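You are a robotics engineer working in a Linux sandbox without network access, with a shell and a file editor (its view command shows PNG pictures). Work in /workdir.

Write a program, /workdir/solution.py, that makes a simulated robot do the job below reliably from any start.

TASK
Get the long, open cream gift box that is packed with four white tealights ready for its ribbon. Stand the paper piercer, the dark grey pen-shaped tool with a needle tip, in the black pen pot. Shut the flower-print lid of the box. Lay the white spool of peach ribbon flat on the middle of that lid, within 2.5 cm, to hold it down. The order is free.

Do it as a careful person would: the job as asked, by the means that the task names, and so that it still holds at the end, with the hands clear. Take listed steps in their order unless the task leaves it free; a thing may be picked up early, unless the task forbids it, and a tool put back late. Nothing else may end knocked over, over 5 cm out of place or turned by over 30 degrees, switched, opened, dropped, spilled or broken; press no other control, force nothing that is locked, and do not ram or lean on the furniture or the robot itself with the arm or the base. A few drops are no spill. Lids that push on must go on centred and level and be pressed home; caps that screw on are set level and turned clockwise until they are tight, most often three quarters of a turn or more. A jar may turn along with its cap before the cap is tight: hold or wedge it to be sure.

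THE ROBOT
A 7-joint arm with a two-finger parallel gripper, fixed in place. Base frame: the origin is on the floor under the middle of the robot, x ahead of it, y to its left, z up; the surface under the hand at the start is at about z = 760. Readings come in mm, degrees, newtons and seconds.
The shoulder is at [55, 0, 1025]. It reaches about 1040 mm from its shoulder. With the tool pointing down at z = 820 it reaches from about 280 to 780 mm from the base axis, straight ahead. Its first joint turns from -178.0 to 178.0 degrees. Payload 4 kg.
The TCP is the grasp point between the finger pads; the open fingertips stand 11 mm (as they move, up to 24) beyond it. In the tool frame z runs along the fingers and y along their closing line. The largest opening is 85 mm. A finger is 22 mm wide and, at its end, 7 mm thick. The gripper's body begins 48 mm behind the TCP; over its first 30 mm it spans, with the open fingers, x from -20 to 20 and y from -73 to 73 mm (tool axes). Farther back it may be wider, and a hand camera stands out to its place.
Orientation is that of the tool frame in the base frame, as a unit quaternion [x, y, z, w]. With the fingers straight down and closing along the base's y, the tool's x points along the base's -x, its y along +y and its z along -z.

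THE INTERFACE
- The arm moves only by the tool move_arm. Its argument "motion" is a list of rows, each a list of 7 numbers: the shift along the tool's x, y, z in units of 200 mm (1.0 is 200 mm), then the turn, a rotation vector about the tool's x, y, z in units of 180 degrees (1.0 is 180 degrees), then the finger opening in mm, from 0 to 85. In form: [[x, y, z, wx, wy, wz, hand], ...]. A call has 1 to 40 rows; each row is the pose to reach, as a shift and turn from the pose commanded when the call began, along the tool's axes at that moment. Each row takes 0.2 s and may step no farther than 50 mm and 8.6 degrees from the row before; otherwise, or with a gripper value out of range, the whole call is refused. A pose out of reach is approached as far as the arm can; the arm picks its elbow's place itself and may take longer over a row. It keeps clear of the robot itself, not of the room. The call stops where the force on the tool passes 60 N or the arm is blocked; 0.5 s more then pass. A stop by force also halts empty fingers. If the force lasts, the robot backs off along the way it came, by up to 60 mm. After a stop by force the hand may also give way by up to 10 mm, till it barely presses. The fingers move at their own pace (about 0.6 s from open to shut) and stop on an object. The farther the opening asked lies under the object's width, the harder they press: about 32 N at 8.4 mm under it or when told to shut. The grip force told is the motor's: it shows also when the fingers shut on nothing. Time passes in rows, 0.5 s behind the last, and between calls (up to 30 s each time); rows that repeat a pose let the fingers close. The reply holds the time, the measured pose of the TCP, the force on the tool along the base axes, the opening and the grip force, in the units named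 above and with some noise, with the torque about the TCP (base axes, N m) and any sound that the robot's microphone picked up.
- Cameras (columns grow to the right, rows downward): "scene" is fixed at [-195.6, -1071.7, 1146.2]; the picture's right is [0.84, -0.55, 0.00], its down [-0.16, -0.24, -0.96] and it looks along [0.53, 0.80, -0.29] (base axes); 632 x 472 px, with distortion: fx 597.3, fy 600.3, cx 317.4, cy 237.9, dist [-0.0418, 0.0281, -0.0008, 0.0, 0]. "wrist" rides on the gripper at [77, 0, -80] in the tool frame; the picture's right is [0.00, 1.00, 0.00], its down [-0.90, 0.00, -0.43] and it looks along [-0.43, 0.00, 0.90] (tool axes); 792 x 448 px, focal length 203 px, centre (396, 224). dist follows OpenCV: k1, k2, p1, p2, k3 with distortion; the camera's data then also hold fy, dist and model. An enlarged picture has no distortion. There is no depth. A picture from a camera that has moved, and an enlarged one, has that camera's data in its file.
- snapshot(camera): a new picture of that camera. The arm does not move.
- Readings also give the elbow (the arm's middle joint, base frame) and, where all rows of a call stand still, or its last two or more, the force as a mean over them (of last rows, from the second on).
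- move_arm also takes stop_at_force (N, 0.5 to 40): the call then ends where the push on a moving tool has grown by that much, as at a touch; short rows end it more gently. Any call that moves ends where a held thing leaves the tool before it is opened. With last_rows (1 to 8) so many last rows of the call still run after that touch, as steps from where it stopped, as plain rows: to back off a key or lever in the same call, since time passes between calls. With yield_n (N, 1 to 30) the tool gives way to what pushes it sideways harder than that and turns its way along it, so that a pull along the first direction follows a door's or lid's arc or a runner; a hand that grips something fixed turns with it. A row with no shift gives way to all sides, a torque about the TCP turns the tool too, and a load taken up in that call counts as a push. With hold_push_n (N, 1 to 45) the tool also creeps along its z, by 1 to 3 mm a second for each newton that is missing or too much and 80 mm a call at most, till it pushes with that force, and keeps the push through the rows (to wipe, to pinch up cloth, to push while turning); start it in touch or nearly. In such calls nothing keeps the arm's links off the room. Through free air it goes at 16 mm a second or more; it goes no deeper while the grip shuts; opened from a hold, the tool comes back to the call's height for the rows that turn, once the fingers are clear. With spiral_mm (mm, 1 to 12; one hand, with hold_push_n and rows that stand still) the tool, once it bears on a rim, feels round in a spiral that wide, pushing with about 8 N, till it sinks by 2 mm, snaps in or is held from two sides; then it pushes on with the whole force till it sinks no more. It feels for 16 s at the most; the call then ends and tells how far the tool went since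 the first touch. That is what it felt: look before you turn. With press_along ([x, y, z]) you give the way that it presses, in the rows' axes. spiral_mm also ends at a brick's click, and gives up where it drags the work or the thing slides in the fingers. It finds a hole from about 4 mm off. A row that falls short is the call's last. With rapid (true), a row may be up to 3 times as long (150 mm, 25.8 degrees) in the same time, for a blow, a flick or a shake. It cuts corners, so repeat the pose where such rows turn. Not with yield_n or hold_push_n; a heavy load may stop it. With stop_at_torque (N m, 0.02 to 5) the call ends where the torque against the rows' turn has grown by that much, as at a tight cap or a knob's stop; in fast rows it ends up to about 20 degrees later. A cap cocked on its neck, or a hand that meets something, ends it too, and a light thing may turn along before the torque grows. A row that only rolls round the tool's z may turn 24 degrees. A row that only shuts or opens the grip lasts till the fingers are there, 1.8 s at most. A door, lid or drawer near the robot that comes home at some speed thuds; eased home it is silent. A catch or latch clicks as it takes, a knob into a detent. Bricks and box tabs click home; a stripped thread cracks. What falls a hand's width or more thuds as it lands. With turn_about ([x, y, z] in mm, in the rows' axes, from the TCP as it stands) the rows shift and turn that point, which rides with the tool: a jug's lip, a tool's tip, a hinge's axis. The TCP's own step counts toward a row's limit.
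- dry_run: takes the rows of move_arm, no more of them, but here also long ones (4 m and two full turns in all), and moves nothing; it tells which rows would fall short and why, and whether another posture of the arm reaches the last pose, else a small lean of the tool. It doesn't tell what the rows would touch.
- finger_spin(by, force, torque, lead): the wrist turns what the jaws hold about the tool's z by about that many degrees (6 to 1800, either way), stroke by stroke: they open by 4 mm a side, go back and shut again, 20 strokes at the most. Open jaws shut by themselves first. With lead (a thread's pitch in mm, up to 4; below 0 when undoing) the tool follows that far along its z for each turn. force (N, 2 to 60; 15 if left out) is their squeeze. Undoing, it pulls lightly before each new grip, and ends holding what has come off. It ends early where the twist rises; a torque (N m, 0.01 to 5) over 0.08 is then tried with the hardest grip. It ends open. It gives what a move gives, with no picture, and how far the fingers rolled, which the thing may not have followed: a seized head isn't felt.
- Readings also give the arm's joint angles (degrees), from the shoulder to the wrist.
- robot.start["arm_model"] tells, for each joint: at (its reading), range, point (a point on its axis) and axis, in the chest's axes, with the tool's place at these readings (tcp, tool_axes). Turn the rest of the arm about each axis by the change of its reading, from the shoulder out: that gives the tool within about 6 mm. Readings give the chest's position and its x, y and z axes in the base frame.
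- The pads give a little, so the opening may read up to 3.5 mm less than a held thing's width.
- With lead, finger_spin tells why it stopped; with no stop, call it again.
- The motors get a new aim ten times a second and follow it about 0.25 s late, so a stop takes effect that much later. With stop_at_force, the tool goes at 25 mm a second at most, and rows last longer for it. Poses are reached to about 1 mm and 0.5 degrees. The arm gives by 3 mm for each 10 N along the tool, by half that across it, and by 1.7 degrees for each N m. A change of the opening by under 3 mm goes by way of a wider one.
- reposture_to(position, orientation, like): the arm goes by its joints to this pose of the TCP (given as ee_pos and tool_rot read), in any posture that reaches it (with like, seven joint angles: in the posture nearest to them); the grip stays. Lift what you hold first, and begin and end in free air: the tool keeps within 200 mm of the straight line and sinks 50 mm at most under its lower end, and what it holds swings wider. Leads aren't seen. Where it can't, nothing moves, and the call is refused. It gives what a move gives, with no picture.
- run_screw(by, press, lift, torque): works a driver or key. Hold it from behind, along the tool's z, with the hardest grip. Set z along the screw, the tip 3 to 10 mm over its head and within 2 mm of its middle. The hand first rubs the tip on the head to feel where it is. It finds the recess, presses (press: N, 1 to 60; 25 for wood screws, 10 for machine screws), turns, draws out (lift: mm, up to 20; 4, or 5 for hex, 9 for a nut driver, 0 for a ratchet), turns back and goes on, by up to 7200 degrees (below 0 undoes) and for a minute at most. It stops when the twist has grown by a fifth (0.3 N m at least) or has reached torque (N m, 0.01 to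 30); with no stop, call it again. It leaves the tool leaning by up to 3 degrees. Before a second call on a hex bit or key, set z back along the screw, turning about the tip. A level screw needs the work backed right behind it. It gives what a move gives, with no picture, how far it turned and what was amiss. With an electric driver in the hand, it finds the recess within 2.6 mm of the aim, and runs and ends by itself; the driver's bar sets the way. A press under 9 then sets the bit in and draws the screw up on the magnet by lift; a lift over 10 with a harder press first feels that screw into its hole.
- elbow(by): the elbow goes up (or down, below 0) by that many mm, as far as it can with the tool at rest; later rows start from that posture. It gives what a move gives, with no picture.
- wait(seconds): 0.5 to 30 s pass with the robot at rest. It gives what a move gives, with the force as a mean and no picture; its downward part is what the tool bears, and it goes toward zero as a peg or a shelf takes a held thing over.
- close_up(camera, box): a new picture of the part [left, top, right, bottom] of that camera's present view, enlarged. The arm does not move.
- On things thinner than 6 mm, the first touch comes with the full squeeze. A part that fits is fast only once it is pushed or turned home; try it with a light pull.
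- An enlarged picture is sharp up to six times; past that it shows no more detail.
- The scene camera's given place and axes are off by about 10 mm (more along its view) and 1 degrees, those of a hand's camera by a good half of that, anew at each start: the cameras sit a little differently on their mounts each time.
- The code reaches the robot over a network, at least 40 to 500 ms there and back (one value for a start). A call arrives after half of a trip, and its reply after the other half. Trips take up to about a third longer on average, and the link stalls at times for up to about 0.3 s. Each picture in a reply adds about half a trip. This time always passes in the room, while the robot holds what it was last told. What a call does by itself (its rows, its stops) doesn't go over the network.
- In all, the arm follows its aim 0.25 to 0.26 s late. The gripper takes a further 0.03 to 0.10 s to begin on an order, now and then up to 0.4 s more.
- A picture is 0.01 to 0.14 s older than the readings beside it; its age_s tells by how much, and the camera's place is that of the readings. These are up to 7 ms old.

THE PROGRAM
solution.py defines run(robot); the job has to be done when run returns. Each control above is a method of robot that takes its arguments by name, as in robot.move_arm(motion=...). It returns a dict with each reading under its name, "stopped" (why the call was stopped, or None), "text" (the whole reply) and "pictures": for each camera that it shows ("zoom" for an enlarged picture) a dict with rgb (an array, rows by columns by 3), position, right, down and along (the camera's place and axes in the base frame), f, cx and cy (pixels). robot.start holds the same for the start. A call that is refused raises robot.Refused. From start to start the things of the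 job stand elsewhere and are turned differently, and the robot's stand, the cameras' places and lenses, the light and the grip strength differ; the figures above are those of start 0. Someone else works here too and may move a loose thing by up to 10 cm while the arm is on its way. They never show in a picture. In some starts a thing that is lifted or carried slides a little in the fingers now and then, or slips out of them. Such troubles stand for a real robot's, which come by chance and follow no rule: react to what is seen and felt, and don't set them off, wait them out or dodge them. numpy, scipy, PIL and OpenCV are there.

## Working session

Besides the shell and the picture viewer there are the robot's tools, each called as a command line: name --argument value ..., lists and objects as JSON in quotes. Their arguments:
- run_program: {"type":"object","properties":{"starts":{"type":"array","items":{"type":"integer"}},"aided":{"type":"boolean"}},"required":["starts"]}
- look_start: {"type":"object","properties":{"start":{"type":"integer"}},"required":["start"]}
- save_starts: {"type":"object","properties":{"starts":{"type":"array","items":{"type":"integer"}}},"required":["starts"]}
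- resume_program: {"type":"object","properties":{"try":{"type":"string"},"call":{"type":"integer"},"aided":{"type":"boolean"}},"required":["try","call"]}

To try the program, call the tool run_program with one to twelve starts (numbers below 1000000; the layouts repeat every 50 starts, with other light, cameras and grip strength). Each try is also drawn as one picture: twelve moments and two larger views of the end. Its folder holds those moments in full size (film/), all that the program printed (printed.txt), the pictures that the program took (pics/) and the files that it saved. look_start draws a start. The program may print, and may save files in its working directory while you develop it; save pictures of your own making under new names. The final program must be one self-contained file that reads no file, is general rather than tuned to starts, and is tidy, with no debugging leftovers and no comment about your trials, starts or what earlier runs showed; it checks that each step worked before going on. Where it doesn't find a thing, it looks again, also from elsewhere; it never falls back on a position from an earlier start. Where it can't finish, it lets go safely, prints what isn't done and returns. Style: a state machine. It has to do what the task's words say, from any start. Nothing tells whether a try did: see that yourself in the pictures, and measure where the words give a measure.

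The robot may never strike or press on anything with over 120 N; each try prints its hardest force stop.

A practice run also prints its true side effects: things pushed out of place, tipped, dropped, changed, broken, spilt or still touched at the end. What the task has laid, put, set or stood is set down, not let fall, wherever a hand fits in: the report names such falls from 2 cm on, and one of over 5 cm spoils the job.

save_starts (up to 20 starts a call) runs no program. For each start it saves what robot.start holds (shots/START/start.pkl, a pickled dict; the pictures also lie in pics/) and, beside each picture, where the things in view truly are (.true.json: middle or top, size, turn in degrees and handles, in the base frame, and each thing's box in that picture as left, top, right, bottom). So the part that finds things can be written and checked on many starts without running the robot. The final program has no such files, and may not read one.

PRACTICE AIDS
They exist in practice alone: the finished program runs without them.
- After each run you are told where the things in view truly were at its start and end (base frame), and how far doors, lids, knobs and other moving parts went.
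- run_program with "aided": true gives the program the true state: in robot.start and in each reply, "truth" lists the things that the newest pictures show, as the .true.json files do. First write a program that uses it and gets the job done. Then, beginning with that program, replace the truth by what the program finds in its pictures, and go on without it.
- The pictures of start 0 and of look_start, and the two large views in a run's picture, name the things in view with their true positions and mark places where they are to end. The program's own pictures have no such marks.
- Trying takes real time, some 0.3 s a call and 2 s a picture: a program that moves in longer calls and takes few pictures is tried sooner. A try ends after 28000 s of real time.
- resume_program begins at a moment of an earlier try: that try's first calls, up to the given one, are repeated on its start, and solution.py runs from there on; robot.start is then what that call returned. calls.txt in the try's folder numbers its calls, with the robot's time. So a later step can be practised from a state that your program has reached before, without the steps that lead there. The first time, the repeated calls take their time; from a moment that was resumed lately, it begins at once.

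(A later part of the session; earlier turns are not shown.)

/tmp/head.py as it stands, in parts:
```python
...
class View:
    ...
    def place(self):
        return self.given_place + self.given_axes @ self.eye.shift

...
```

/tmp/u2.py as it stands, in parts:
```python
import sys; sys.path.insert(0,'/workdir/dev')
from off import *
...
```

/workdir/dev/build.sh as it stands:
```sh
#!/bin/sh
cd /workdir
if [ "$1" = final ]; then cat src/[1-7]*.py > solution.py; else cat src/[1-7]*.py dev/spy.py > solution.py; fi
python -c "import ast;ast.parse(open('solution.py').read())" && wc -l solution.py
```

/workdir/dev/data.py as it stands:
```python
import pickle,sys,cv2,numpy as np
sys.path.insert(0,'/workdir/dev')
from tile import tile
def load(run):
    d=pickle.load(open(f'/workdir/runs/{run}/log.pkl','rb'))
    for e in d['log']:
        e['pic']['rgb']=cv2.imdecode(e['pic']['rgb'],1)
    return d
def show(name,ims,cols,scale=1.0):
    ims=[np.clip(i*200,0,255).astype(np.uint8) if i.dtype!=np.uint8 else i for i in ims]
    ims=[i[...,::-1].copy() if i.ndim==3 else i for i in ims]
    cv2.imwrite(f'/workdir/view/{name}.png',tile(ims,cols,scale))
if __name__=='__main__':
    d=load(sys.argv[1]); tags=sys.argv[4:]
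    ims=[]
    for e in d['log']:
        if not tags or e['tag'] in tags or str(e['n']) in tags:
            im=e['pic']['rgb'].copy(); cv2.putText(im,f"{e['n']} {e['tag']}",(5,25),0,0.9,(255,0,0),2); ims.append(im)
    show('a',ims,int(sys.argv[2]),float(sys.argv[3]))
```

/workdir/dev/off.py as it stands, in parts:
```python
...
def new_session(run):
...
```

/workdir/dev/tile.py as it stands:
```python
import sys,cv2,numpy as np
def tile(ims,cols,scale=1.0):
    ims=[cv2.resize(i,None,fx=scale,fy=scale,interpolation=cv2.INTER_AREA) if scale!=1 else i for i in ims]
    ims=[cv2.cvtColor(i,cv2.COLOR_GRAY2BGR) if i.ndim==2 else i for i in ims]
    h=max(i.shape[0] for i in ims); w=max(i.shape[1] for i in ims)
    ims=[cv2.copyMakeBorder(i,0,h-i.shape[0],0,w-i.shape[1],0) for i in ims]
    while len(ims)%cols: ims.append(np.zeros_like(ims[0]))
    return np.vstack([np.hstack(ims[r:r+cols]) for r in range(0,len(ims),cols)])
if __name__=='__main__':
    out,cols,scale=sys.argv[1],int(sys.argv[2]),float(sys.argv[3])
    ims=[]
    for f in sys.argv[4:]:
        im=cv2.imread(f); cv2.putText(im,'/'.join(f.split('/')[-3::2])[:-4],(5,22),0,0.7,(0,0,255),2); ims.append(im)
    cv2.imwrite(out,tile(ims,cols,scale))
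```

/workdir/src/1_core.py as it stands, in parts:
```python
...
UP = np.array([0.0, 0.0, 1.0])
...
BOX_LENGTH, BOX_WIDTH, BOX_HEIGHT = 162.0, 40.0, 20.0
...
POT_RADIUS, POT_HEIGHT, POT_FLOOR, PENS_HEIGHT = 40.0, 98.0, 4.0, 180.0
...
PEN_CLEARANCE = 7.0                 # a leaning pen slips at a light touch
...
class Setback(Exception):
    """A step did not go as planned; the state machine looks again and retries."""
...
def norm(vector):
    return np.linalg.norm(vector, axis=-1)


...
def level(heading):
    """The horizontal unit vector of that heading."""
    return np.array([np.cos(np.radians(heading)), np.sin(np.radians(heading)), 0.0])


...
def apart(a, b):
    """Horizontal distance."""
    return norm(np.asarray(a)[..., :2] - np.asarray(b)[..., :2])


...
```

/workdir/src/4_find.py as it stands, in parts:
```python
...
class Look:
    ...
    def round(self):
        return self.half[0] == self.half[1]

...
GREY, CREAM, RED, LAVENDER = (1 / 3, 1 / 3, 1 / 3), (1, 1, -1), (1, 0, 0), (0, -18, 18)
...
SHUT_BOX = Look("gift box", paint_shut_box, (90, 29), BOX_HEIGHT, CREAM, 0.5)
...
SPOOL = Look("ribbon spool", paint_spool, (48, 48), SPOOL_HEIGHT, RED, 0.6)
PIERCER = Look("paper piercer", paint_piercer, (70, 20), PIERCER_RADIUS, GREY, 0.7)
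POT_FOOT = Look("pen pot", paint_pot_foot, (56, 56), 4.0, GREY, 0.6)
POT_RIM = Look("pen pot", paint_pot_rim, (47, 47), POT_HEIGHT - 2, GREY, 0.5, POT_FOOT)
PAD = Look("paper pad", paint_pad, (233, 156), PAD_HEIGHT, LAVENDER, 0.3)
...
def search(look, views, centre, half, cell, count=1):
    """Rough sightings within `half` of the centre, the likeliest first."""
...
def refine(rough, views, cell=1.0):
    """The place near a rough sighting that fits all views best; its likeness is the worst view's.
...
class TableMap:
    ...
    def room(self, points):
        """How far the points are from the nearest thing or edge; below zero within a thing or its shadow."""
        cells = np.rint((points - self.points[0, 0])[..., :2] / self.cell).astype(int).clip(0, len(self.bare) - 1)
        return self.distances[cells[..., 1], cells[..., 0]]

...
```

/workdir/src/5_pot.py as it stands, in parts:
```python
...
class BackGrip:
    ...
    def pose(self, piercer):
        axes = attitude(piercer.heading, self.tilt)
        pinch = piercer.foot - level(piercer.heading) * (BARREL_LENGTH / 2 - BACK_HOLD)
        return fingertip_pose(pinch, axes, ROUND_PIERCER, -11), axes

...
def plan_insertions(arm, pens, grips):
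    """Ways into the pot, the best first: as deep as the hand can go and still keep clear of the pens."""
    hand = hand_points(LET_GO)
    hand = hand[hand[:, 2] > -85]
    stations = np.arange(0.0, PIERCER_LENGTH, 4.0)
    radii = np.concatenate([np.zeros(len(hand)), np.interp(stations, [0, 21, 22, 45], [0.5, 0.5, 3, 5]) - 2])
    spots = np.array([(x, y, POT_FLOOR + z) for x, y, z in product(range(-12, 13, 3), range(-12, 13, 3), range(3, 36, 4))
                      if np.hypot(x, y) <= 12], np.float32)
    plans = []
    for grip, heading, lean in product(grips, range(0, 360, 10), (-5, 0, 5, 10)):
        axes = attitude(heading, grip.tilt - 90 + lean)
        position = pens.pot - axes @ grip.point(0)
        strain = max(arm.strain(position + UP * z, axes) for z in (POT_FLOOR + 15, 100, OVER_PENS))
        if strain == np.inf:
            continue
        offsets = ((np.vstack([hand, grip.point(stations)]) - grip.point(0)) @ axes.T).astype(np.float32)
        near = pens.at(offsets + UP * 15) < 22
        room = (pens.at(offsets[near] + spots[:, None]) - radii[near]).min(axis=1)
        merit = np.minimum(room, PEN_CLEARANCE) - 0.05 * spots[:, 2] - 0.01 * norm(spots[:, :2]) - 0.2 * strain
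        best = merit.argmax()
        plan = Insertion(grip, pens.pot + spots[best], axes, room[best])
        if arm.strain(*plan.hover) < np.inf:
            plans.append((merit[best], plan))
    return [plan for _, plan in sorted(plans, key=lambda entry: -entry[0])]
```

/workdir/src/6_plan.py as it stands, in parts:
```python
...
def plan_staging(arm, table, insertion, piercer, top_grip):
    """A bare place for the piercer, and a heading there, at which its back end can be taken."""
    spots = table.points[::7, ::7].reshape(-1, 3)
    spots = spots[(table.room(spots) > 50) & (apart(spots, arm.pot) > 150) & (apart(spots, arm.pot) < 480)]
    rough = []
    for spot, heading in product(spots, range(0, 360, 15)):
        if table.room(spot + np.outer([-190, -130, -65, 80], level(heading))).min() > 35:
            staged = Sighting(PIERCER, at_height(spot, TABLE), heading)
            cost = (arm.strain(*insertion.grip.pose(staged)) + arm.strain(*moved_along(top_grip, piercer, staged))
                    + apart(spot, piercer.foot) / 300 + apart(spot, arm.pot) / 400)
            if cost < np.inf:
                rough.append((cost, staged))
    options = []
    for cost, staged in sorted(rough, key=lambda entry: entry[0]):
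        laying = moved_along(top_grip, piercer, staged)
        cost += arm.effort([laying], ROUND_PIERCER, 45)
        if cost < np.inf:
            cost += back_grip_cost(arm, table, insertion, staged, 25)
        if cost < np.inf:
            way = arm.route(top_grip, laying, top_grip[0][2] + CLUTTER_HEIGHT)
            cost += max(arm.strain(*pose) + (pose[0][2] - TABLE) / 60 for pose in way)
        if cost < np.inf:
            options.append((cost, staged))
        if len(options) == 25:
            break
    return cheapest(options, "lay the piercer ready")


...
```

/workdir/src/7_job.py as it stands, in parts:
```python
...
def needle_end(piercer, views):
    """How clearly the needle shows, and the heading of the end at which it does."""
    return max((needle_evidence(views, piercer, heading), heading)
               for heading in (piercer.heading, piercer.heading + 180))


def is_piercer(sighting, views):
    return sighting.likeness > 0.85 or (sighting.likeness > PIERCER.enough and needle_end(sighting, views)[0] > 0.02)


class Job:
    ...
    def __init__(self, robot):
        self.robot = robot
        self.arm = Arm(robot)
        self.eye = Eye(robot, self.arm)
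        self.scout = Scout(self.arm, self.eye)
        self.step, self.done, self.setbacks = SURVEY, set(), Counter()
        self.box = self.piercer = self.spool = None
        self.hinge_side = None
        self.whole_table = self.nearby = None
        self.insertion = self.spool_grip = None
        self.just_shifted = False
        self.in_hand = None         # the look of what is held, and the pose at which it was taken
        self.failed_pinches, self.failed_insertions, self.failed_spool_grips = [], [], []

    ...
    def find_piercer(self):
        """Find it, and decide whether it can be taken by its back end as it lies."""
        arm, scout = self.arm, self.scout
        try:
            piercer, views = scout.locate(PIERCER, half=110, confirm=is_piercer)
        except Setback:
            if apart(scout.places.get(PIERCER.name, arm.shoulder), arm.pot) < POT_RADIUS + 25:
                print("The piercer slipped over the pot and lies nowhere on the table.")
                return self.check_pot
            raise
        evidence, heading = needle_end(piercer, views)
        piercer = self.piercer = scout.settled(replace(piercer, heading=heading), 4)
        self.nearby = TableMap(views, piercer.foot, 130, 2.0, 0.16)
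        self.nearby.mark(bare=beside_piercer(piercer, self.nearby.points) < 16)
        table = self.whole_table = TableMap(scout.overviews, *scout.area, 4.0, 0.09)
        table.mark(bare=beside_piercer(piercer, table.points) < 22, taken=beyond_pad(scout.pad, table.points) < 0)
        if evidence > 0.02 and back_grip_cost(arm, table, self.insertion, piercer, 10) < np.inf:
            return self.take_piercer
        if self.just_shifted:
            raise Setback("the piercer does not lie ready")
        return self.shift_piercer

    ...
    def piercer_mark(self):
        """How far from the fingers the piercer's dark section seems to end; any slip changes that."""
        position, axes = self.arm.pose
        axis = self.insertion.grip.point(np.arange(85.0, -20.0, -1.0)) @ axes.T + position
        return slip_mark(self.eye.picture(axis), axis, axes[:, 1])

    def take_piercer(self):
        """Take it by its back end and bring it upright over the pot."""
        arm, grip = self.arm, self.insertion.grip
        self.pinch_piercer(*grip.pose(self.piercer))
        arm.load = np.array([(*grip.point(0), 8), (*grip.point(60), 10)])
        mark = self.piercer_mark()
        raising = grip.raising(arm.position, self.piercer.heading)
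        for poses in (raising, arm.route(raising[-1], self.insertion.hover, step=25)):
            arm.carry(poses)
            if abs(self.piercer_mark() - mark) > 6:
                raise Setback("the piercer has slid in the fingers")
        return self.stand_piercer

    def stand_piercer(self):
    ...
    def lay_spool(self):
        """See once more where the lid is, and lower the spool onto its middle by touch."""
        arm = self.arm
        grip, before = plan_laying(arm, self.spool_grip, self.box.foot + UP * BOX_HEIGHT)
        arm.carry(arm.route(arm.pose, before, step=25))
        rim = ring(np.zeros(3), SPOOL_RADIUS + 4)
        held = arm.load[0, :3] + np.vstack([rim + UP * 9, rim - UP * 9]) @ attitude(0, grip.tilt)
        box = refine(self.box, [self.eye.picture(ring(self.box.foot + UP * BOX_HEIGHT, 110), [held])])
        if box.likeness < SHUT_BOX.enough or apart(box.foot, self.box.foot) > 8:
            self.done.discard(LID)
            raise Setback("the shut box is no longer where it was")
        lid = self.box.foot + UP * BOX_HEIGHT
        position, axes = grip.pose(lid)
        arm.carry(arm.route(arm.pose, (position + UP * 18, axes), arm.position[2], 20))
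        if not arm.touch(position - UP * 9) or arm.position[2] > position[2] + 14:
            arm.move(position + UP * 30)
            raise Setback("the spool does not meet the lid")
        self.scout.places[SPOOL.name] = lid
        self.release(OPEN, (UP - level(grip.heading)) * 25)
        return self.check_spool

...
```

View /workdir/runs/021_start5/film.png

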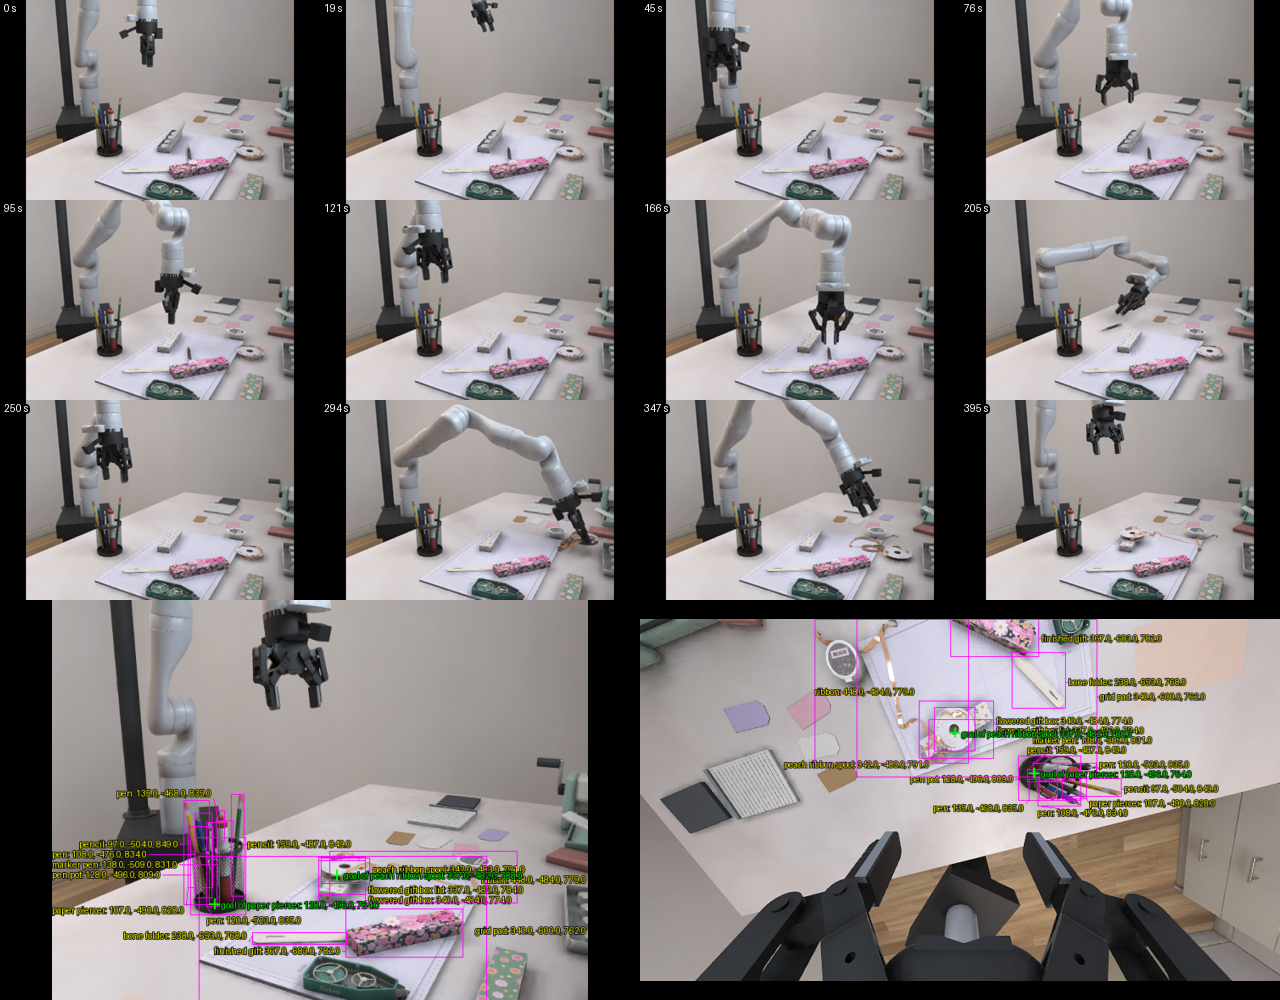

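```bash
cd /workdir && cut -c1-140 runs/021_start0/trace.txt | grep -v ' pic$' | sed -n '/-- take_piercer/,/-- check_pot/p' | grep -v search | head -70; python dev/data.py 021_start0 4 0.42 take_piercer stand_piercer
```

```text
-- take_piercer
80 move 31 t 203.3 [29.8, -585.3, 826.3] F [-0.3, -0.3, -0.7] w 24.2 [-116, 84, -12, 25, -35, 110, 125] 
      refine <paper piercer/piercer [80.6, -570.8, 760.0] h14.7 L0.91> 0.0s
82 move 7 t 206.0 [28.7, -584.4, 791.3] F [0.1, 0.2, 0.4] w 24.2 [-116, 87, -12, 23, -35, 109, 126] 
83 move 7 t 208.0 [29.3, -585.2, 781.3] F [-0.1, 0.0, 1.4] w 24.2 [-116, 88, -12, 22, -35, 109, 126] stopped in row 6: the force on the tool
84 move 3 t 209.6 [29.2, -585.2, 781.4] F [0.1, -0.6, 0.3] w 9.5 [-116, 88, -12, 22, -35, 109, 126] 
      slip_mark 52 0.0s
86 move 12 t 213.3 [29.8, -585.1, 908.8] F [0.5, -0.1, 0.1] w 9.5 [-89, 44, 8, 67, -6, 70, 112] 
      slip_mark 51 0.0s
88 move 31 t 217.9 [77.0, -520.7, 1084.2] F [0.6, 0.1, -0.6] w 0.0 [-76, 33, 19, 55, -4, 96, 58] stopped in row 17: the held thing left the 
!! SETBACK what was held slipped out
-- recover
89 move 3 t 219.9 [76.8, -520.9, 1083.9] F [0.4, 0.1, -0.2] w 24.0 [-76, 33, 19, 55, -4, 96, 58] 
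90 move 8 t 222.3 [77.1, -520.7, 1133.6] F [-0.3, 0.3, -0.2] w 24.0 [-77, 34, 19, 44, -5, 106, 59] 
91 move 11 t 225.3 [74.1, -449.6, 1069.7] F [-0.1, 0.3, 0.2] w 85.3 [-66, 12, 29, 90, -8, 69, 7] 
92 repo 0 t 227.4 [74.5, -449.8, 1069.8] F [-0.1, 0.2, -0.9] w 85.3 [-85, 12, 4, 89, -1, 69, 1] 
-- measure_pot
-- find_piercer
93 move 16 t 231.5 [14.1, -456.0, 881.6] F [0.3, -0.2, -0.3] w 85.3 [-112, 32, -10, 98, -11, 52, 102] 
95 move 4 t 234.4 [28.5, -525.1, 904.9] F [0.1, -0.1, -0.5] w 85.3 [-92, 36, -1, 82, 5, 62, 85] 
97 move 10 t 238.4 [-1.8, -483.5, 881.6] F [1.0, 0.1, -0.2] w 85.3 [-103, 29, 2, 103, -18, 40, 65] 
      refine <paper piercer/piercer [56.4, -559.4, 755.4] h174.6 L0.88> 0.1s
      needle_end [0.171 354.560] 0.0s
-- shift_piercer
      plan_top_grip [[56.4, -559.4, 784.1] ..] 0.1s
      plan_staging <paper piercer/piercer [-29.4, -626.4, 760.0] h195.0 L0.00> 0.8s
99 move 12 t 243.8 [56.9, -559.6, 830.1] F [-0.3, 0.0, 0.0] w 23.2 [-91, 46, -2, 79, 2, 55, 84] 
      refine <paper piercer/piercer [57.3, -559.2, 760.0] h354.4 L0.92> 0.0s
101 move 8 t 246.7 [56.4, -559.7, 793.7] F [-0.5, -0.1, 0.6] w 23.2 [-91, 49, -2, 80, 2, 51, 84] 
102 move 7 t 248.8 [56.6, -560.3, 784.0] F [-0.4, 0.4, -0.1] w 23.2 [-91, 50, -2, 81, 2, 50, 84] stopped in row 6: the force on the tool cha
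103 move 3 t 250.4 [56.6, -560.6, 784.4] F [-0.3, 0.1, 1.3] w 10.5 [-91, 50, -2, 81, 2, 50, 84] 
104 move 26 t 256.5 [-29.9, -626.7, 803.9] F [-0.6, 0.3, -0.8] w 10.5 [-84, 60, 35, 61, -33, 68, -48] 
105 move 11 t 259.4 [-29.3, -625.9, 784.2] F [0.0, 1.2, 1.1] w 10.5 [-84, 61, 34, 62, -33, 66, -48] stopped in row 10: the force on the tool
106 move 3 t 260.9 [-29.4, -625.9, 784.2] F [-0.4, 0.2, 0.6] w 24.3 [-84, 61, 34, 62, -33, 66, -48] 
107 move 8 t 263.3 [-29.8, -626.0, 834.7] F [-0.6, -0.2, -0.8] w 24.3 [-84, 58, 36, 60, -32, 71, -49] 
-- find_piercer
108 move 20 t 268.1 [-49.5, -525.7, 872.9] F [0.0, 0.2, -0.2] w 85.3 [-114, 34, -5, 98, -21, 37, 68] 
110 move 7 t 270.8 [9.7, -567.6, 885.6] F [0.3, -0.5, -0.3] w 85.3 [-84, 39, 19, 84, -16, 52, 12] 
112 move 3 t 272.7 [-58.8, -558.3, 884.3] F [-0.6, 0.5, -0.5] w 85.3 [-90, 39, 21, 84, -17, 52, 14] 
      refine <paper piercer/piercer [-26.3, -625.2, 754.9] h15.4 L0.91> 0.1s
      needle_end [0.143 195.449] 0.0s
-- take_piercer
114 move 22 t 279.1 [26.7, -610.1, 825.7] F [-0.2, 0.2, -0.7] w 24.0 [-36, 84, 73, 77, -16, 52, -86] 
      refine <paper piercer/piercer [-25.0, -625.0, 760.0] h195.4 L0.91> 0.0s
116 move 7 t 281.8 [26.8, -611.0, 791.7] F [-0.3, 0.1, 0.1] w 24.0 [-37, 87, 72, 76, -17, 51, -88] 
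117 move 7 t 284.0 [27.8, -610.6, 781.4] F [0.4, -0.2, 1.0] w 24.4 [-37, 88, 71, 75, -18, 51, -88] stopped in row 7: the force on the tool c
118 move 3 t 285.6 [27.8, -610.4, 781.6] F [0.0, 0.1, 0.6] w 9.6 [-37, 88, 71, 75, -18, 51, -88] 
      slip_mark 43 0.0s
120 move 12 t 289.3 [27.3, -611.3, 908.1] F [-0.5, -0.1, 0.5] w 9.6 [-75, 52, 44, 60, -34, 79, -52] 
      slip_mark 44 0.0s
122 move 21 t 294.7 [134.5, -400.9, 1082.8] F [0.0, -0.4, 0.1] w 9.1 [-67, 28, 36, 71, -23, 105, -20] 
      slip_mark 42 0.0s
-- stand_piercer
      refine <pen pot/pot_rim [131.1, -406.4, 760.0] h0.0 L0.53> 0.0s
125 move 36 t 303.6 [134.4, -400.6, 940.2] F [0.3, -0.6, -0.3] w 9.1 [-66, 34, 34, 89, -26, 83, -13] 
126 move 10 t 306.4 [134.3, -402.0, 925.9] F [0.2, -0.2, -0.7] w 9.1 [-67, 35, 34, 90, -26, 81, -13] 
      refine <pen pot/pot_rim [130.9, -406.2, 760.0] h0.0 L0.46> 0.0s
128 move 3 t 308.5 [134.3, -402.1, 926.1] F [0.1, 0.2, 0.1] w 14.9 [-67, 35, 34, 90, -26, 82, -12] 
129 move 13 t 311.9 [133.9, -401.3, 1015.8] F [0.6, 1.0, -0.3] w 14.9 [-66, 30, 35, 81, -23, 94, -17] 
-- check_pot
```

View /workdir/view/a.png

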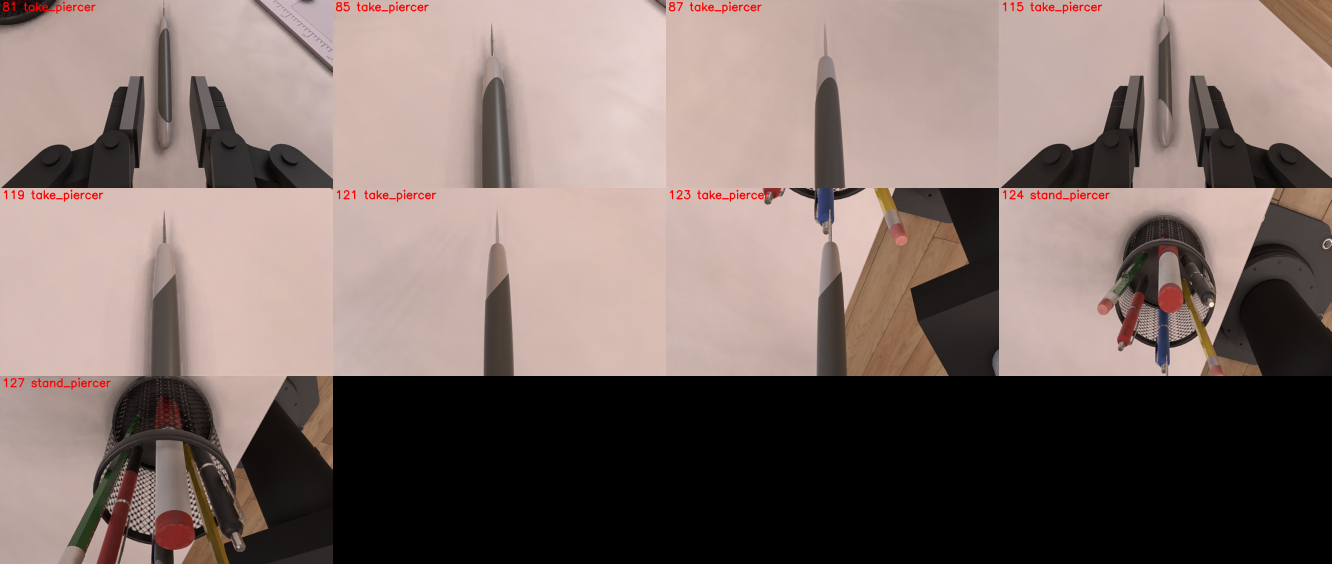

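```bash
cd /workdir && cat > dev/ed.py <<'E'
def sub(path, old, new, count=1):
    path='/workdir/src/'+[f for f in __import__('os').listdir('/workdir/src') if f.startswith(str(path))][0]
    s=open(path).read(); assert old in s, (path, old); open(path,'w').write(s.replace(old,new,count))
E
python - <<'E'
import sys; sys.path.insert(0,'/workdir/dev')
from ed import sub
sub(7,'''        if box.likeness < SHUT_BOX.enough or apart(box.foot, self.box.foot) > 8:
''','''        if box.likeness < SHUT_BOX.enough:
''')
sub(7,'''        lid = self.box.foot + UP * BOX_HEIGHT
        position, axes = grip.pose(lid)
''','''        self.box, lid = box, box.foot + UP * BOX_HEIGHT
        position, axes = grip.pose(lid)
''')
sub(7,"self.scout.places[SPOOL.name] = lid","self.scout.places.update({SPOOL.name: lid, SHUT_BOX.name: box.foot})")
sub(7,"needle_end(sighting, views)[0] > 0.02)","needle_end(sighting, views)[0] > 0.045)")
sub(7,'''            if apart(scout.places.get(PIERCER.name, arm.shoulder), arm.pot) < POT_RADIUS + 25:
                print("The piercer slipped over the pot and lies nowhere on the table.")
                return self.check_pot
            raise
''','''            if self.left_over_pot:
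                print("The piercer left the fingers over the pot and lies nowhere on the table.")
                return self.step_done
            raise
        self.left_over_pot = False
''')
sub(7,'''        self.just_shifted = False
        self.in_hand''','''        self.just_shifted = self.left_over_pot = False
        self.in_hand''')
sub(7,'''            if abs(self.piercer_mark() - mark) > 6:
                raise Setback("the piercer has slid in the fingers")
        return''','''            if abs(self.piercer_mark() - mark) > 6:
                raise Setback("the piercer has slid in the fingers")
        self.left_over_pot = True
        return''')
sub(4,"POT_HEIGHT - 2, GREY, 0.5, POT_FOOT)","POT_HEIGHT - 2, GREY, 0.4, POT_FOOT)")
sub(6,'''                    + apart(spot, piercer.foot) / 300 + apart(spot, arm.pot) / 400)''','''                    + apart(spot, piercer.foot) / 300 + apart(spot, arm.pot) / 400 - min(table.room(spot), 130) / 100)''')
sub(5,'''        merit = np.minimum(room, PEN_CLEARANCE) - 0.05 * spots[:, 2] - 0.01 * norm(spots[:, :2]) - 0.2 * strain
''','''        toward_rim = -spots @ level(heading) if lean > 0 else -norm(spots[:, :2])
        merit = np.minimum(room, PEN_CLEARANCE) - 0.05 * spots[:, 2] + 0.03 * toward_rim - 0.2 * strain
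''')
sub(5,"(-5, 0, 5, 10)):","(0, 3, 6, 10)):")
sub(5,'''    """Ways into the pot, the best first: as deep as the hand can go and still keep clear of the pens."""''','''    """Ways into the pot, the best first: clear of the pens, deep, and near the rim it will lean on."""''')
E
cat > /tmp/u4.py <<'E'
import sys; sys.path.insert(0,'/workdir/dev')
from off import *
# false positives of the pot rim on other scenes
for run in sys.argv[1:]:
    d,arm,eye,views=new_session(run); out=[]
    for tag in ('shut_lid','find_piercer','find_spool','check_spool'):
        vs=[v for v in views(tag) if v.place[2]<1050][:3]
        if len(vs)<3: continue
        v=vs[1]; c=v.place+v.axes@np.append((np.array(v.grey.shape[::-1])/2-v.centre)/v.focal,1)*1; ray=c-v.place; c=v.place+ray*(763-v.place[2])/ray[2]
        out.append(max(refine(s,vs).likeness for s in search(POT_RIM,vs,c,60,2.0,3)))
    print(run,np.round(out,2))
E
OMP_NUM_THREADS=1 timeout 300 python /tmp/u4.py 021_start0 021_start3 021_start5 018_start1;  (OMP_NUM_THREADS=1 timeout 500 python /tmp/u2.py 0 > /tmp/o0 2>&1 & OMP_NUM_THREADS=1 timeout 500 python /tmp/u2.py 1 > /tmp/o1 2>&1; wait); cat /tmp/o0 /tmp/o1 | sed 's/.*tilt/tilt/' | head -12; sh dev/build.sh
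```

```text
021_start0 [0.07 0.04 0.08 0.07]
021_start3 [0.09 0.03 0.03 0.02]
021_start5 [0.09 0.05 0.09 0.1 ]
018_start1 [0.08 0.05 0.06 0.03]
tilt 60 needle [-6. -6. 35.] lean 6 head 120 room 7.2 true [5.1 7.5] strain 0.7 5.7s
tilt 50 needle [-9. -6. 35.] lean 3 head 144 room 8.3 true [7.3 6.3] strain 1.0 4.7s
tilt 60 needle [ 3.  6. 31.] lean 6 head 192 room 7.4 true [6.3 7.4] strain 0.4 6.0s
tilt 60 needle [ 9.  3. 39.] lean 3 head 32 room 7.2 true [8.1 4.7] strain 2.2 4.1s
tilt 60 needle [-9.  6. 35.] lean 3 head 140 room 7.5 true [6.2 6.4] strain 0.5 5.9s
tilt 60 needle [-9.  6. 35.] lean 3 head 144 room 7.1 true [7.3 5.7] strain 0.8 5.3s
tilt 60 needle [ 9. -3. 39.] lean 6 head 223 room 7.4 true [8.4 9.8] strain 0.7 6.1s
tilt 60 needle [12.  0. 35.] lean 3 head 149 room 7.3 true [7.5 5. ] strain 0.5 5.8s
tilt 60 needle [ 9. -6. 35.] lean 3 head 142 room 7.0 true [7.8 6.3] strain 0.7 5.7s
tilt 50 needle [-6. -9. 39.] lean 6 head 238 room 7.2 true [9.2 8.2] strain 1.2 4.4s
tilt 60 needle [ 6.  0. 31.] lean 6 head 193 room 7.2 true [7. 8.] strain 0.7 6.2s
tilt 60 needle [-6.  3. 35.] lean 6 head 142 room 7.1 true [7.8 7.6] strain 0.7 5.3s
1589 solution.py
```

run_program --starts '[2,7,8,9,13,23]'

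```text
start 2: the program ran to its end; ended at 269 s after 135 calls; force stops 0; side effects: none; picture: runs/022_start2/film.png
truly, at the start (base frame, mm): paper piercer middle [782.0, -266.0, 770.0], turned -64.0 degrees; pen pot top [497.0, -639.0, 764.0], turned 78.0 degrees; flowered gift box lid middle [717.0, -207.0, 806.0], turned to 110.0 degrees (shut 0.0, open 135.0); peach ribbon spool middle [884.0, -129.0, 771.0], turned 180.0 degrees; chipboard tag middle [665.0, 100.0, 761.0], turned -82.0 degrees; chipboard tag middle [740.0, 110.0, 761.0], turned -96.0 degrees; score board middle [700.0, 304.0, 767.0], turned -90.0 degrees; tealight middle [680.0, -156.0, 773.0], turned -90.0 degrees; chipboard tag middle [815.0, 90.0, 761.0], turned -78.0 degrees
truly, at the end (base frame, mm): paper piercer middle [503.0, -643.0, 819.0], turned -100.0 degrees; pen pot top [497.0, -639.0, 764.0], turned 78.0 degrees; flowered gift box lid middle [689.0, -213.0, 784.0], turned to -0.0 degrees (shut 0.0, open 135.0); peach ribbon spool middle [690.0, -212.0, 791.0], turned 149.0 degrees; ribbon middle [691.0, -209.0, 791.0], its own corners [[719.0, -192.0, 796.0], [719.0, -192.0, 787.0], [675.0, -178.0, 787.0], [675.0, -178.0, 796.0]], 14% lying open; flowered gift box middle [691.0, -212.0, 774.0], turned -79.0 degrees; grid pad middle [770.0, -298.0, 762.0], turned -90.0 degrees; chipboard tag middle [665.0, 100.0, 761.0], turned -82.0 degrees
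truly, parts that move: flowered gift box lid turns from 0 (shut) to 135 (open) degrees: 110 at the start, -0 to 110 on the way, -0 at the end; green gift box lid turns from 0 (shut) to 135 (open) degrees: -0 at the start, -0 to -0 on the way, -0 at the end
The box is ready for its ribbon.

start 7: the program ran to its end; ended at 323 s after 136 calls; force stops 0; side effects: none; picture: runs/022_start7/film.png
truly, at the start (base frame, mm): paper piercer middle [365.0, -670.0, 771.0], turned -109.0 degrees; pen pot top [55.0, -529.0, 764.0], turned 38.0 degrees; flowered gift box lid middle [361.0, -583.0, 807.0], turned to 110.0 degrees (shut 0.0, open 135.0); peach ribbon spool middle [450.0, -441.0, 767.0], turned 143.0 degrees; pencil middle [51.0, -497.0, 849.0], turned -81.0 degrees; pen middle [78.0, -512.0, 835.0], turned -140.0 degrees; pen middle [82.0, -539.0, 835.0], turned 158.0 degrees; pencil middle [60.0, -560.0, 849.0], turned 100.0 degrees; pen middle [29.0, -518.0, 835.0], turned -26.0 degrees; marker pen middle [41.0, -537.0, 831.0], turned 144.0 degrees; pen pot middle [55.0, -529.0, 809.0], turned 38.0 degrees; tealight middle [371.0, -521.0, 774.0], turned -135.0 degrees; tealight middle [350.0, -552.0, 774.0], turned -68.0 degrees; flowered gift box middle [339.0, -568.0, 775.0], turned -124.0 degrees; tealight middle [328.0, -583.0, 774.0], turned -1.0 degrees; tealight middle [307.0, -615.0, 774.0], turned 66.0 degrees
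truly, at the end (base frame, mm): paper piercer middle [79.0, -526.0, 829.0], turned 20.0 degrees; pen pot top [55.0, -529.0, 764.0], turned 38.0 degrees; flowered gift box lid middle [345.0, -579.0, 784.0], turned to -0.0 degrees (shut 0.0, open 135.0); peach ribbon spool middle [348.0, -579.0, 791.0], turned 143.0 degrees; pen middle [78.0, -512.0, 835.0], turned -140.0 degrees; pencil middle [51.0, -497.0, 849.0], turned -81.0 degrees; pen middle [82.0, -539.0, 835.0], turned 158.0 degrees; pencil middle [60.0, -560.0, 849.0], turned 100.0 degrees; pen middle [29.0, -518.0, 835.0], turned -26.0 degrees; marker pen middle [41.0, -537.0, 831.0], turned 145.0 degrees; ribbon middle [347.0, -579.0, 793.0], its own corners [[378.0, -563.0, 796.0], [378.0, -563.0, 787.0], [362.0, -545.0, 789.0], [362.0, -545.0, 798.0]], 19% lying open; pen pot middle [55.0, -529.0, 809.0], turned 38.0 degrees; flowered gift box middle [347.0, -580.0, 774.0], turned -126.0 degrees; grid pad middle [339.0, -696.0, 762.0], turned -137.0 degrees; bone folder middle [232.0, -741.0, 768.0], turned 165.0 degrees; chipboard tag middle [541.0, -329.0, 761.0], turned -127.0 degrees
truly, parts that move: flowered gift box lid turns from 0 (shut) to 135 (open) degrees: 110 at the start, -0 to 110 on the way, -0 at the end; green gift box lid turns from 0 (shut) to 135 (open) degrees: -0 at the start, -0 to -0 on the way, -0 at the end; punch lever turns from 0 (shut) to 20 (open) degrees: -0 at the start, -0 to -0 on the way, -0 at the end
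The box is ready for its ribbon.

start 8: the program ran to its end; ended at 287 s after 135 calls; force stops 0; side effects: none; picture: runs/022_start8/film.png
truly, at the start (base frame, mm): paper piercer middle [682.0, -166.0, 770.0], turned -64.0 degrees; pen pot top [340.0, -432.0, 764.0], turned 17.0 degrees; flowered gift box lid middle [617.0, -107.0, 806.0], turned to 110.0 degrees (shut 0.0, open 135.0); peach ribbon spool middle [780.0, -46.0, 771.0], turned 10.0 degrees; pencil middle [347.0, -401.0, 849.0], turned -102.0 degrees; pen middle [367.0, -425.0, 835.0], turned -161.0 degrees; pen middle [320.0, -412.0, 835.0], turned -47.0 degrees; pencil middle [333.0, -463.0, 849.0], turned 79.0 degrees; pen middle [362.0, -451.0, 835.0], turned 137.0 degrees; marker pen middle [323.0, -435.0, 831.0], turned 123.0 degrees; pen pot middle [340.0, -432.0, 809.0], turned 17.0 degrees; bone folder middle [629.0, -307.0, 768.0], turned -148.0 degrees; tealight middle [602.0, -168.0, 773.0], turned 111.0 degrees; tealight middle [595.0, -131.0, 773.0], turned 44.0 degrees; flowered gift box middle [591.0, -112.0, 774.0], turned -79.0 degrees; tealight middle [588.0, -93.0, 773.0], turned -23.0 degrees
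truly, at the end (base frame, mm): paper piercer middle [357.0, -415.0, 829.0], turned 49.0 degrees; pen pot top [340.0, -432.0, 764.0], turned 17.0 degrees; flowered gift box lid middle [589.0, -113.0, 784.0], turned to -0.0 degrees (shut 0.0, open 135.0); peach ribbon spool middle [590.0, -111.0, 791.0], turned -1.0 degrees; ribbon middle [590.0, -111.0, 791.0], its own corners [[576.0, -142.0, 796.0], [576.0, -142.0, 787.0], [621.0, -132.0, 787.0], [621.0, -133.0, 796.0]], 14% lying open; flowered gift box middle [591.0, -112.0, 774.0], turned -79.0 degrees; grid pad middle [670.0, -198.0, 762.0], turned -90.0 degrees; bone folder middle [629.0, -307.0, 768.0], turned -148.0 degrees; pencil middle [347.0, -401.0, 849.0], turned -102.0 degrees; finished gift middle [746.0, -242.0, 782.0], turned -132.0 degrees; bead pot lid middle [760.0, 57.0, 784.0], turned -90.0 degrees; pen middle [367.0, -425.0, 835.0], turned -161.0 degrees; pen middle [320.0, -412.0, 835.0], turned -47.0 degrees; bead pot middle [763.0, 57.0, 773.0], turned -90.0 degrees; chipboard tag middle [565.0, 200.0, 761.0], turned -82.0 degrees; pen middle [362.0, -451.0, 835.0], turned 137.0 degrees
truly, parts that move: flowered gift box lid turns from 0 (shut) to 135 (open) degrees: 110 at the start, -0 to 110 on the way, -0 at the end; green gift box lid turns from 0 (shut) to 135 (open) degrees: -0 at the start, -0 to -0 on the way, -0 at the end
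The box is ready for its ribbon.

start 9: the program ran to its end; ended at 1048 s after 534 calls; force stops 0; side effects: grid pad was pushed out of place; peach spool doesn't lie flat; picture: runs/022_start9/film.png
truly, at the start (base frame, mm): paper piercer middle [730.0, -265.0, 771.0], turned -63.0 degrees; pen pot top [463.0, -578.0, 764.0], turned -168.0 degrees; flowered gift box lid middle [665.0, -207.0, 806.0], turned to 110.7 degrees (shut 0.0, open 135.0); peach ribbon spool middle [892.0, -187.0, 766.0], turned 2.0 degrees; tealight middle [636.0, -193.0, 773.0], turned -23.0 degrees; tealight middle [643.0, -230.0, 773.0], turned 44.0 degrees; flowered gift box middle [639.0, -212.0, 775.0], turned -79.0 degrees; tealight middle [629.0, -156.0, 773.0], turned -90.0 degrees; tealight middle [650.0, -268.0, 773.0], turned 111.0 degrees; grid pad middle [719.0, -297.0, 763.0], turned -90.0 degrees; pencil middle [472.0, -548.0, 849.0], turned -106.0 degrees; bone folder middle [678.0, -406.0, 768.0], turned -148.0 degrees; pen middle [443.0, -557.0, 835.0], turned -48.0 degrees; marker pen middle [480.0, -577.0, 831.0], turned -62.0 degrees; pen middle [435.0, -583.0, 835.0], turned 14.0 degrees; finished gift middle [795.0, -341.0, 782.0], turned -131.0 degrees
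truly, at the end (base frame, mm): paper piercer middle [444.0, -593.0, 829.0], turned -157.0 degrees; pen pot top [463.0, -578.0, 764.0], turned -168.0 degrees; flowered gift box lid middle [682.0, -176.0, 784.0], turned to -0.0 degrees (shut 0.0, open 135.0); peach ribbon spool middle [904.0, -186.0, 771.0], turned -48.0 degrees; flowered gift box middle [685.0, -176.0, 774.0], turned -78.0 degrees; chipboard tag middle [615.0, 100.0, 761.0], turned -82.0 degrees; chipboard tag middle [690.0, 110.0, 761.0], turned -96.0 degrees; bead pot lid middle [811.0, -14.0, 784.0], turned -86.0 degrees; grid pad middle [765.0, -261.0, 762.0], turned -89.0 degrees; bead pot middle [814.0, -14.0, 773.0], turned -86.0 degrees
truly, parts that move: flowered gift box lid turns from 0 (shut) to 135 (open) degrees: 110.7 at the start, -0 to 110.7 on the way, -0 at the end; green gift box lid turns from 0 (shut) to 135 (open) degrees: -0 at the start, -0 to -0 on the way, -0 at the end; punch lever turns from 0 (shut) to 20 (open) degrees: -0 at the start, -0 to -0 on the way, -0 at the end
While laying the spool on the lid: the shut box is no longer where it was.
While laying the spool on the lid: the ribbon spool was not found.
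While laying the spool on the lid: the ribbon spool was not found.
While laying the spool on the lid: the ribbon spool was not found.
While laying the spool on the lid: the ribbon spool was not found.
While laying the spool on the lid: the ribbon spool was not found.
While laying the spool on the lid: the ribbon spool was not found.
While laying the spool on the lid: the ribbon spool was not found.
While laying the spool on the lid: the ribbon spool was not found.
While laying the spool on the lid: the ribbon spool was not found.
Not done: laying the spool on the lid.

start 13: the program ran to its end; ended at 1264 s after 644 calls; force stops 1, the hardest at 120 N; side effects: none; picture: runs/022_start13/film.png
truly, at the start (base frame, mm): paper piercer middle [365.0, -600.0, 772.0], turned -109.0 degrees; pen pot top [214.0, -444.0, 764.0], turned -13.0 degrees; flowered gift box lid middle [360.0, -512.0, 808.0], turned to 110.0 degrees (shut 0.0, open 135.0); peach ribbon spool middle [515.0, -438.0, 767.0], turned 54.0 degrees; pencil middle [235.0, -420.0, 849.0], turned -132.0 degrees; pen middle [206.0, -417.0, 835.0], turned -77.0 degrees; pen middle [241.0, -451.0, 835.0], turned 169.0 degrees; pencil middle [192.0, -468.0, 849.0], turned 49.0 degrees; pen middle [223.0, -471.0, 835.0], turned 107.0 degrees; marker pen middle [198.0, -438.0, 831.0], turned 94.0 degrees; pen pot middle [214.0, -444.0, 809.0], turned -13.0 degrees; tealight middle [371.0, -450.0, 776.0], turned -135.0 degrees; tealight middle [349.0, -481.0, 775.0], turned -68.0 degrees; flowered gift box middle [339.0, -497.0, 776.0], turned -124.0 degrees; tealight middle [328.0, -513.0, 775.0], turned -1.0 degrees; tealight middle [307.0, -544.0, 775.0], turned 66.0 degrees
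truly, at the end (base frame, mm): paper piercer middle [236.0, -438.0, 828.0], turned 21.0 degrees; pen pot top [214.0, -444.0, 764.0], turned -13.0 degrees; flowered gift box lid middle [315.0, -506.0, 784.0], turned to -0.0 degrees (shut 0.0, open 135.0); peach ribbon spool middle [512.0, -440.0, 766.0], turned 10.0 degrees; pencil middle [235.0, -420.0, 849.0], turned -132.0 degrees; pen middle [241.0, -451.0, 835.0], turned 170.0 degrees; pen middle [206.0, -417.0, 835.0], turned -77.0 degrees; pen middle [223.0, -471.0, 835.0], turned 107.0 degrees; pencil middle [192.0, -468.0, 849.0], turned 50.0 degrees; marker pen middle [198.0, -438.0, 831.0], turned 94.0 degrees; pen pot middle [214.0, -444.0, 809.0], turned -13.0 degrees; ribbon middle [521.0, -428.0, 777.0], its own corners [[505.0, -473.0, 771.0], [505.0, -473.0, 762.0], [546.0, -471.0, 762.0], [549.0, -468.0, 770.0]], 35% lying open; flowered gift box middle [317.0, -507.0, 774.0], turned -123.0 degrees; chipboard tag middle [541.0, -258.0, 761.0], turned -127.0 degrees; chipboard tag middle [601.0, -304.0, 761.0], turned -141.0 degrees; bead pot lid middle [596.0, -487.0, 784.0], turned 171.0 degrees
truly, parts that move: flowered gift box lid turns from 0 (shut) to 135 (open) degrees: 110 at the start, -0 to 110 on the way, -0 at the end; punch lever turns from 0 (shut) to 20 (open) degrees: -0 at the start, -0 to -0 on the way, -0 at the end
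While standing the piercer in the pot: what was held slipped out.
While standing the piercer in the pot: what was held slipped out.
While standing the piercer in the pot: what was held slipped out.
While laying the spool on the lid: the spool does not come off the pad's edge.
While laying the spool on the lid: the ribbon spool was not found.
While laying the spool on the lid: the ribbon spool was not found.
While laying the spool on the lid: the ribbon spool was not found.
While laying the spool on the lid: the ribbon spool was not found.
While laying the spool on the lid: the ribbon spool was not found.
While laying the spool on the lid: the ribbon spool was not found.
While laying the spool on the lid: the ribbon spool was not found.
While laying the spool on the lid: the ribbon spool was not found.
While laying the spool on the lid: the ribbon spool was not found.
Not done: laying the spool on the lid.

start 23: the program ran to its end; ended at 502 s after 212 calls; force stops 0; side effects: none; picture: runs/022_start23/film.png
truly, at the start (base frame, mm): paper piercer middle [682.0, -166.0, 770.0], turned -64.0 degrees; pen pot top [362.0, -470.0, 764.0], turned -119.0 degrees; flowered gift box lid middle [617.0, -107.0, 806.0], turned to 110.0 degrees (shut 0.0, open 135.0); peach ribbon spool middle [554.0, 61.0, 766.0], turned 86.0 degrees; pencil middle [345.0, -443.0, 849.0], turned -57.0 degrees; pen middle [333.0, -472.0, 835.0], turned 1.0 degrees; marker pen middle [372.0, -457.0, 831.0], turned -13.0 degrees; pen middle [390.0, -470.0, 835.0], turned 177.0 degrees; pencil middle [378.0, -497.0, 849.0], turned 122.0 degrees; pen middle [347.0, -494.0, 835.0], turned 63.0 degrees; pen pot middle [362.0, -470.0, 809.0], turned -119.0 degrees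; bone folder middle [629.0, -307.0, 768.0], turned -148.0 degrees; tealight middle [602.0, -168.0, 773.0], turned 111.0 degrees; tealight middle [595.0, -131.0, 773.0], turned 44.0 degrees; flowered gift box middle [591.0, -112.0, 774.0], turned -79.0 degrees; tealight middle [588.0, -93.0, 773.0], turned -23.0 degrees
truly, at the end (base frame, mm): paper piercer middle [359.0, -495.0, 829.0], turned -109.0 degrees; pen pot top [362.0, -470.0, 764.0], turned -119.0 degrees; flowered gift box lid middle [589.0, -113.0, 784.0], turned to -0.0 degrees (shut 0.0, open 135.0); peach ribbon spool middle [594.0, -122.0, 791.0], turned 76.0 degrees; ribbon middle [596.0, -122.0, 791.0], its own corners [[621.0, -144.0, 796.0], [621.0, -144.0, 787.0], [621.0, -98.0, 787.0], [622.0, -98.0, 796.0]], 15% lying open; flowered gift box middle [591.0, -112.0, 774.0], turned -79.0 degrees; grid pad middle [670.0, -198.0, 762.0], turned -90.0 degrees; bone folder middle [629.0, -307.0, 768.0], turned -148.0 degrees; finished gift middle [746.0, -242.0, 782.0], turned -132.0 degrees; bead pot lid middle [760.0, 57.0, 784.0], turned -90.0 degrees; pencil middle [345.0, -443.0, 849.0], turned -57.0 degrees; bead pot middle [763.0, 57.0, 773.0], turned -90.0 degrees; chipboard tag middle [565.0, 200.0, 761.0], turned -82.0 degrees; pen middle [390.0, -471.0, 835.0], turned 177.0 degrees; marker pen middle [372.0, -457.0, 831.0], turned -13.0 degrees
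truly, parts that move: flowered gift box lid turns from 0 (shut) to 135 (open) degrees: 110 at the start, -0 to 110 on the way, -0 at the end; press crank turns from 0 (shut) to 360 (open) degrees: -0 at the start, -0 to -0 on the way, -0 at the end; punch lever turns from 0 (shut) to 20 (open) degrees: -0 at the start, -0 to -0 on the way, -0 at the end; green gift box lid turns from 0 (shut) to 135 (open) degrees: -0 at the start, -0 to -0 on the way, -0 at the end
While surveying the table: the pen pot was not found.
The box is ready for its ribbon.
```

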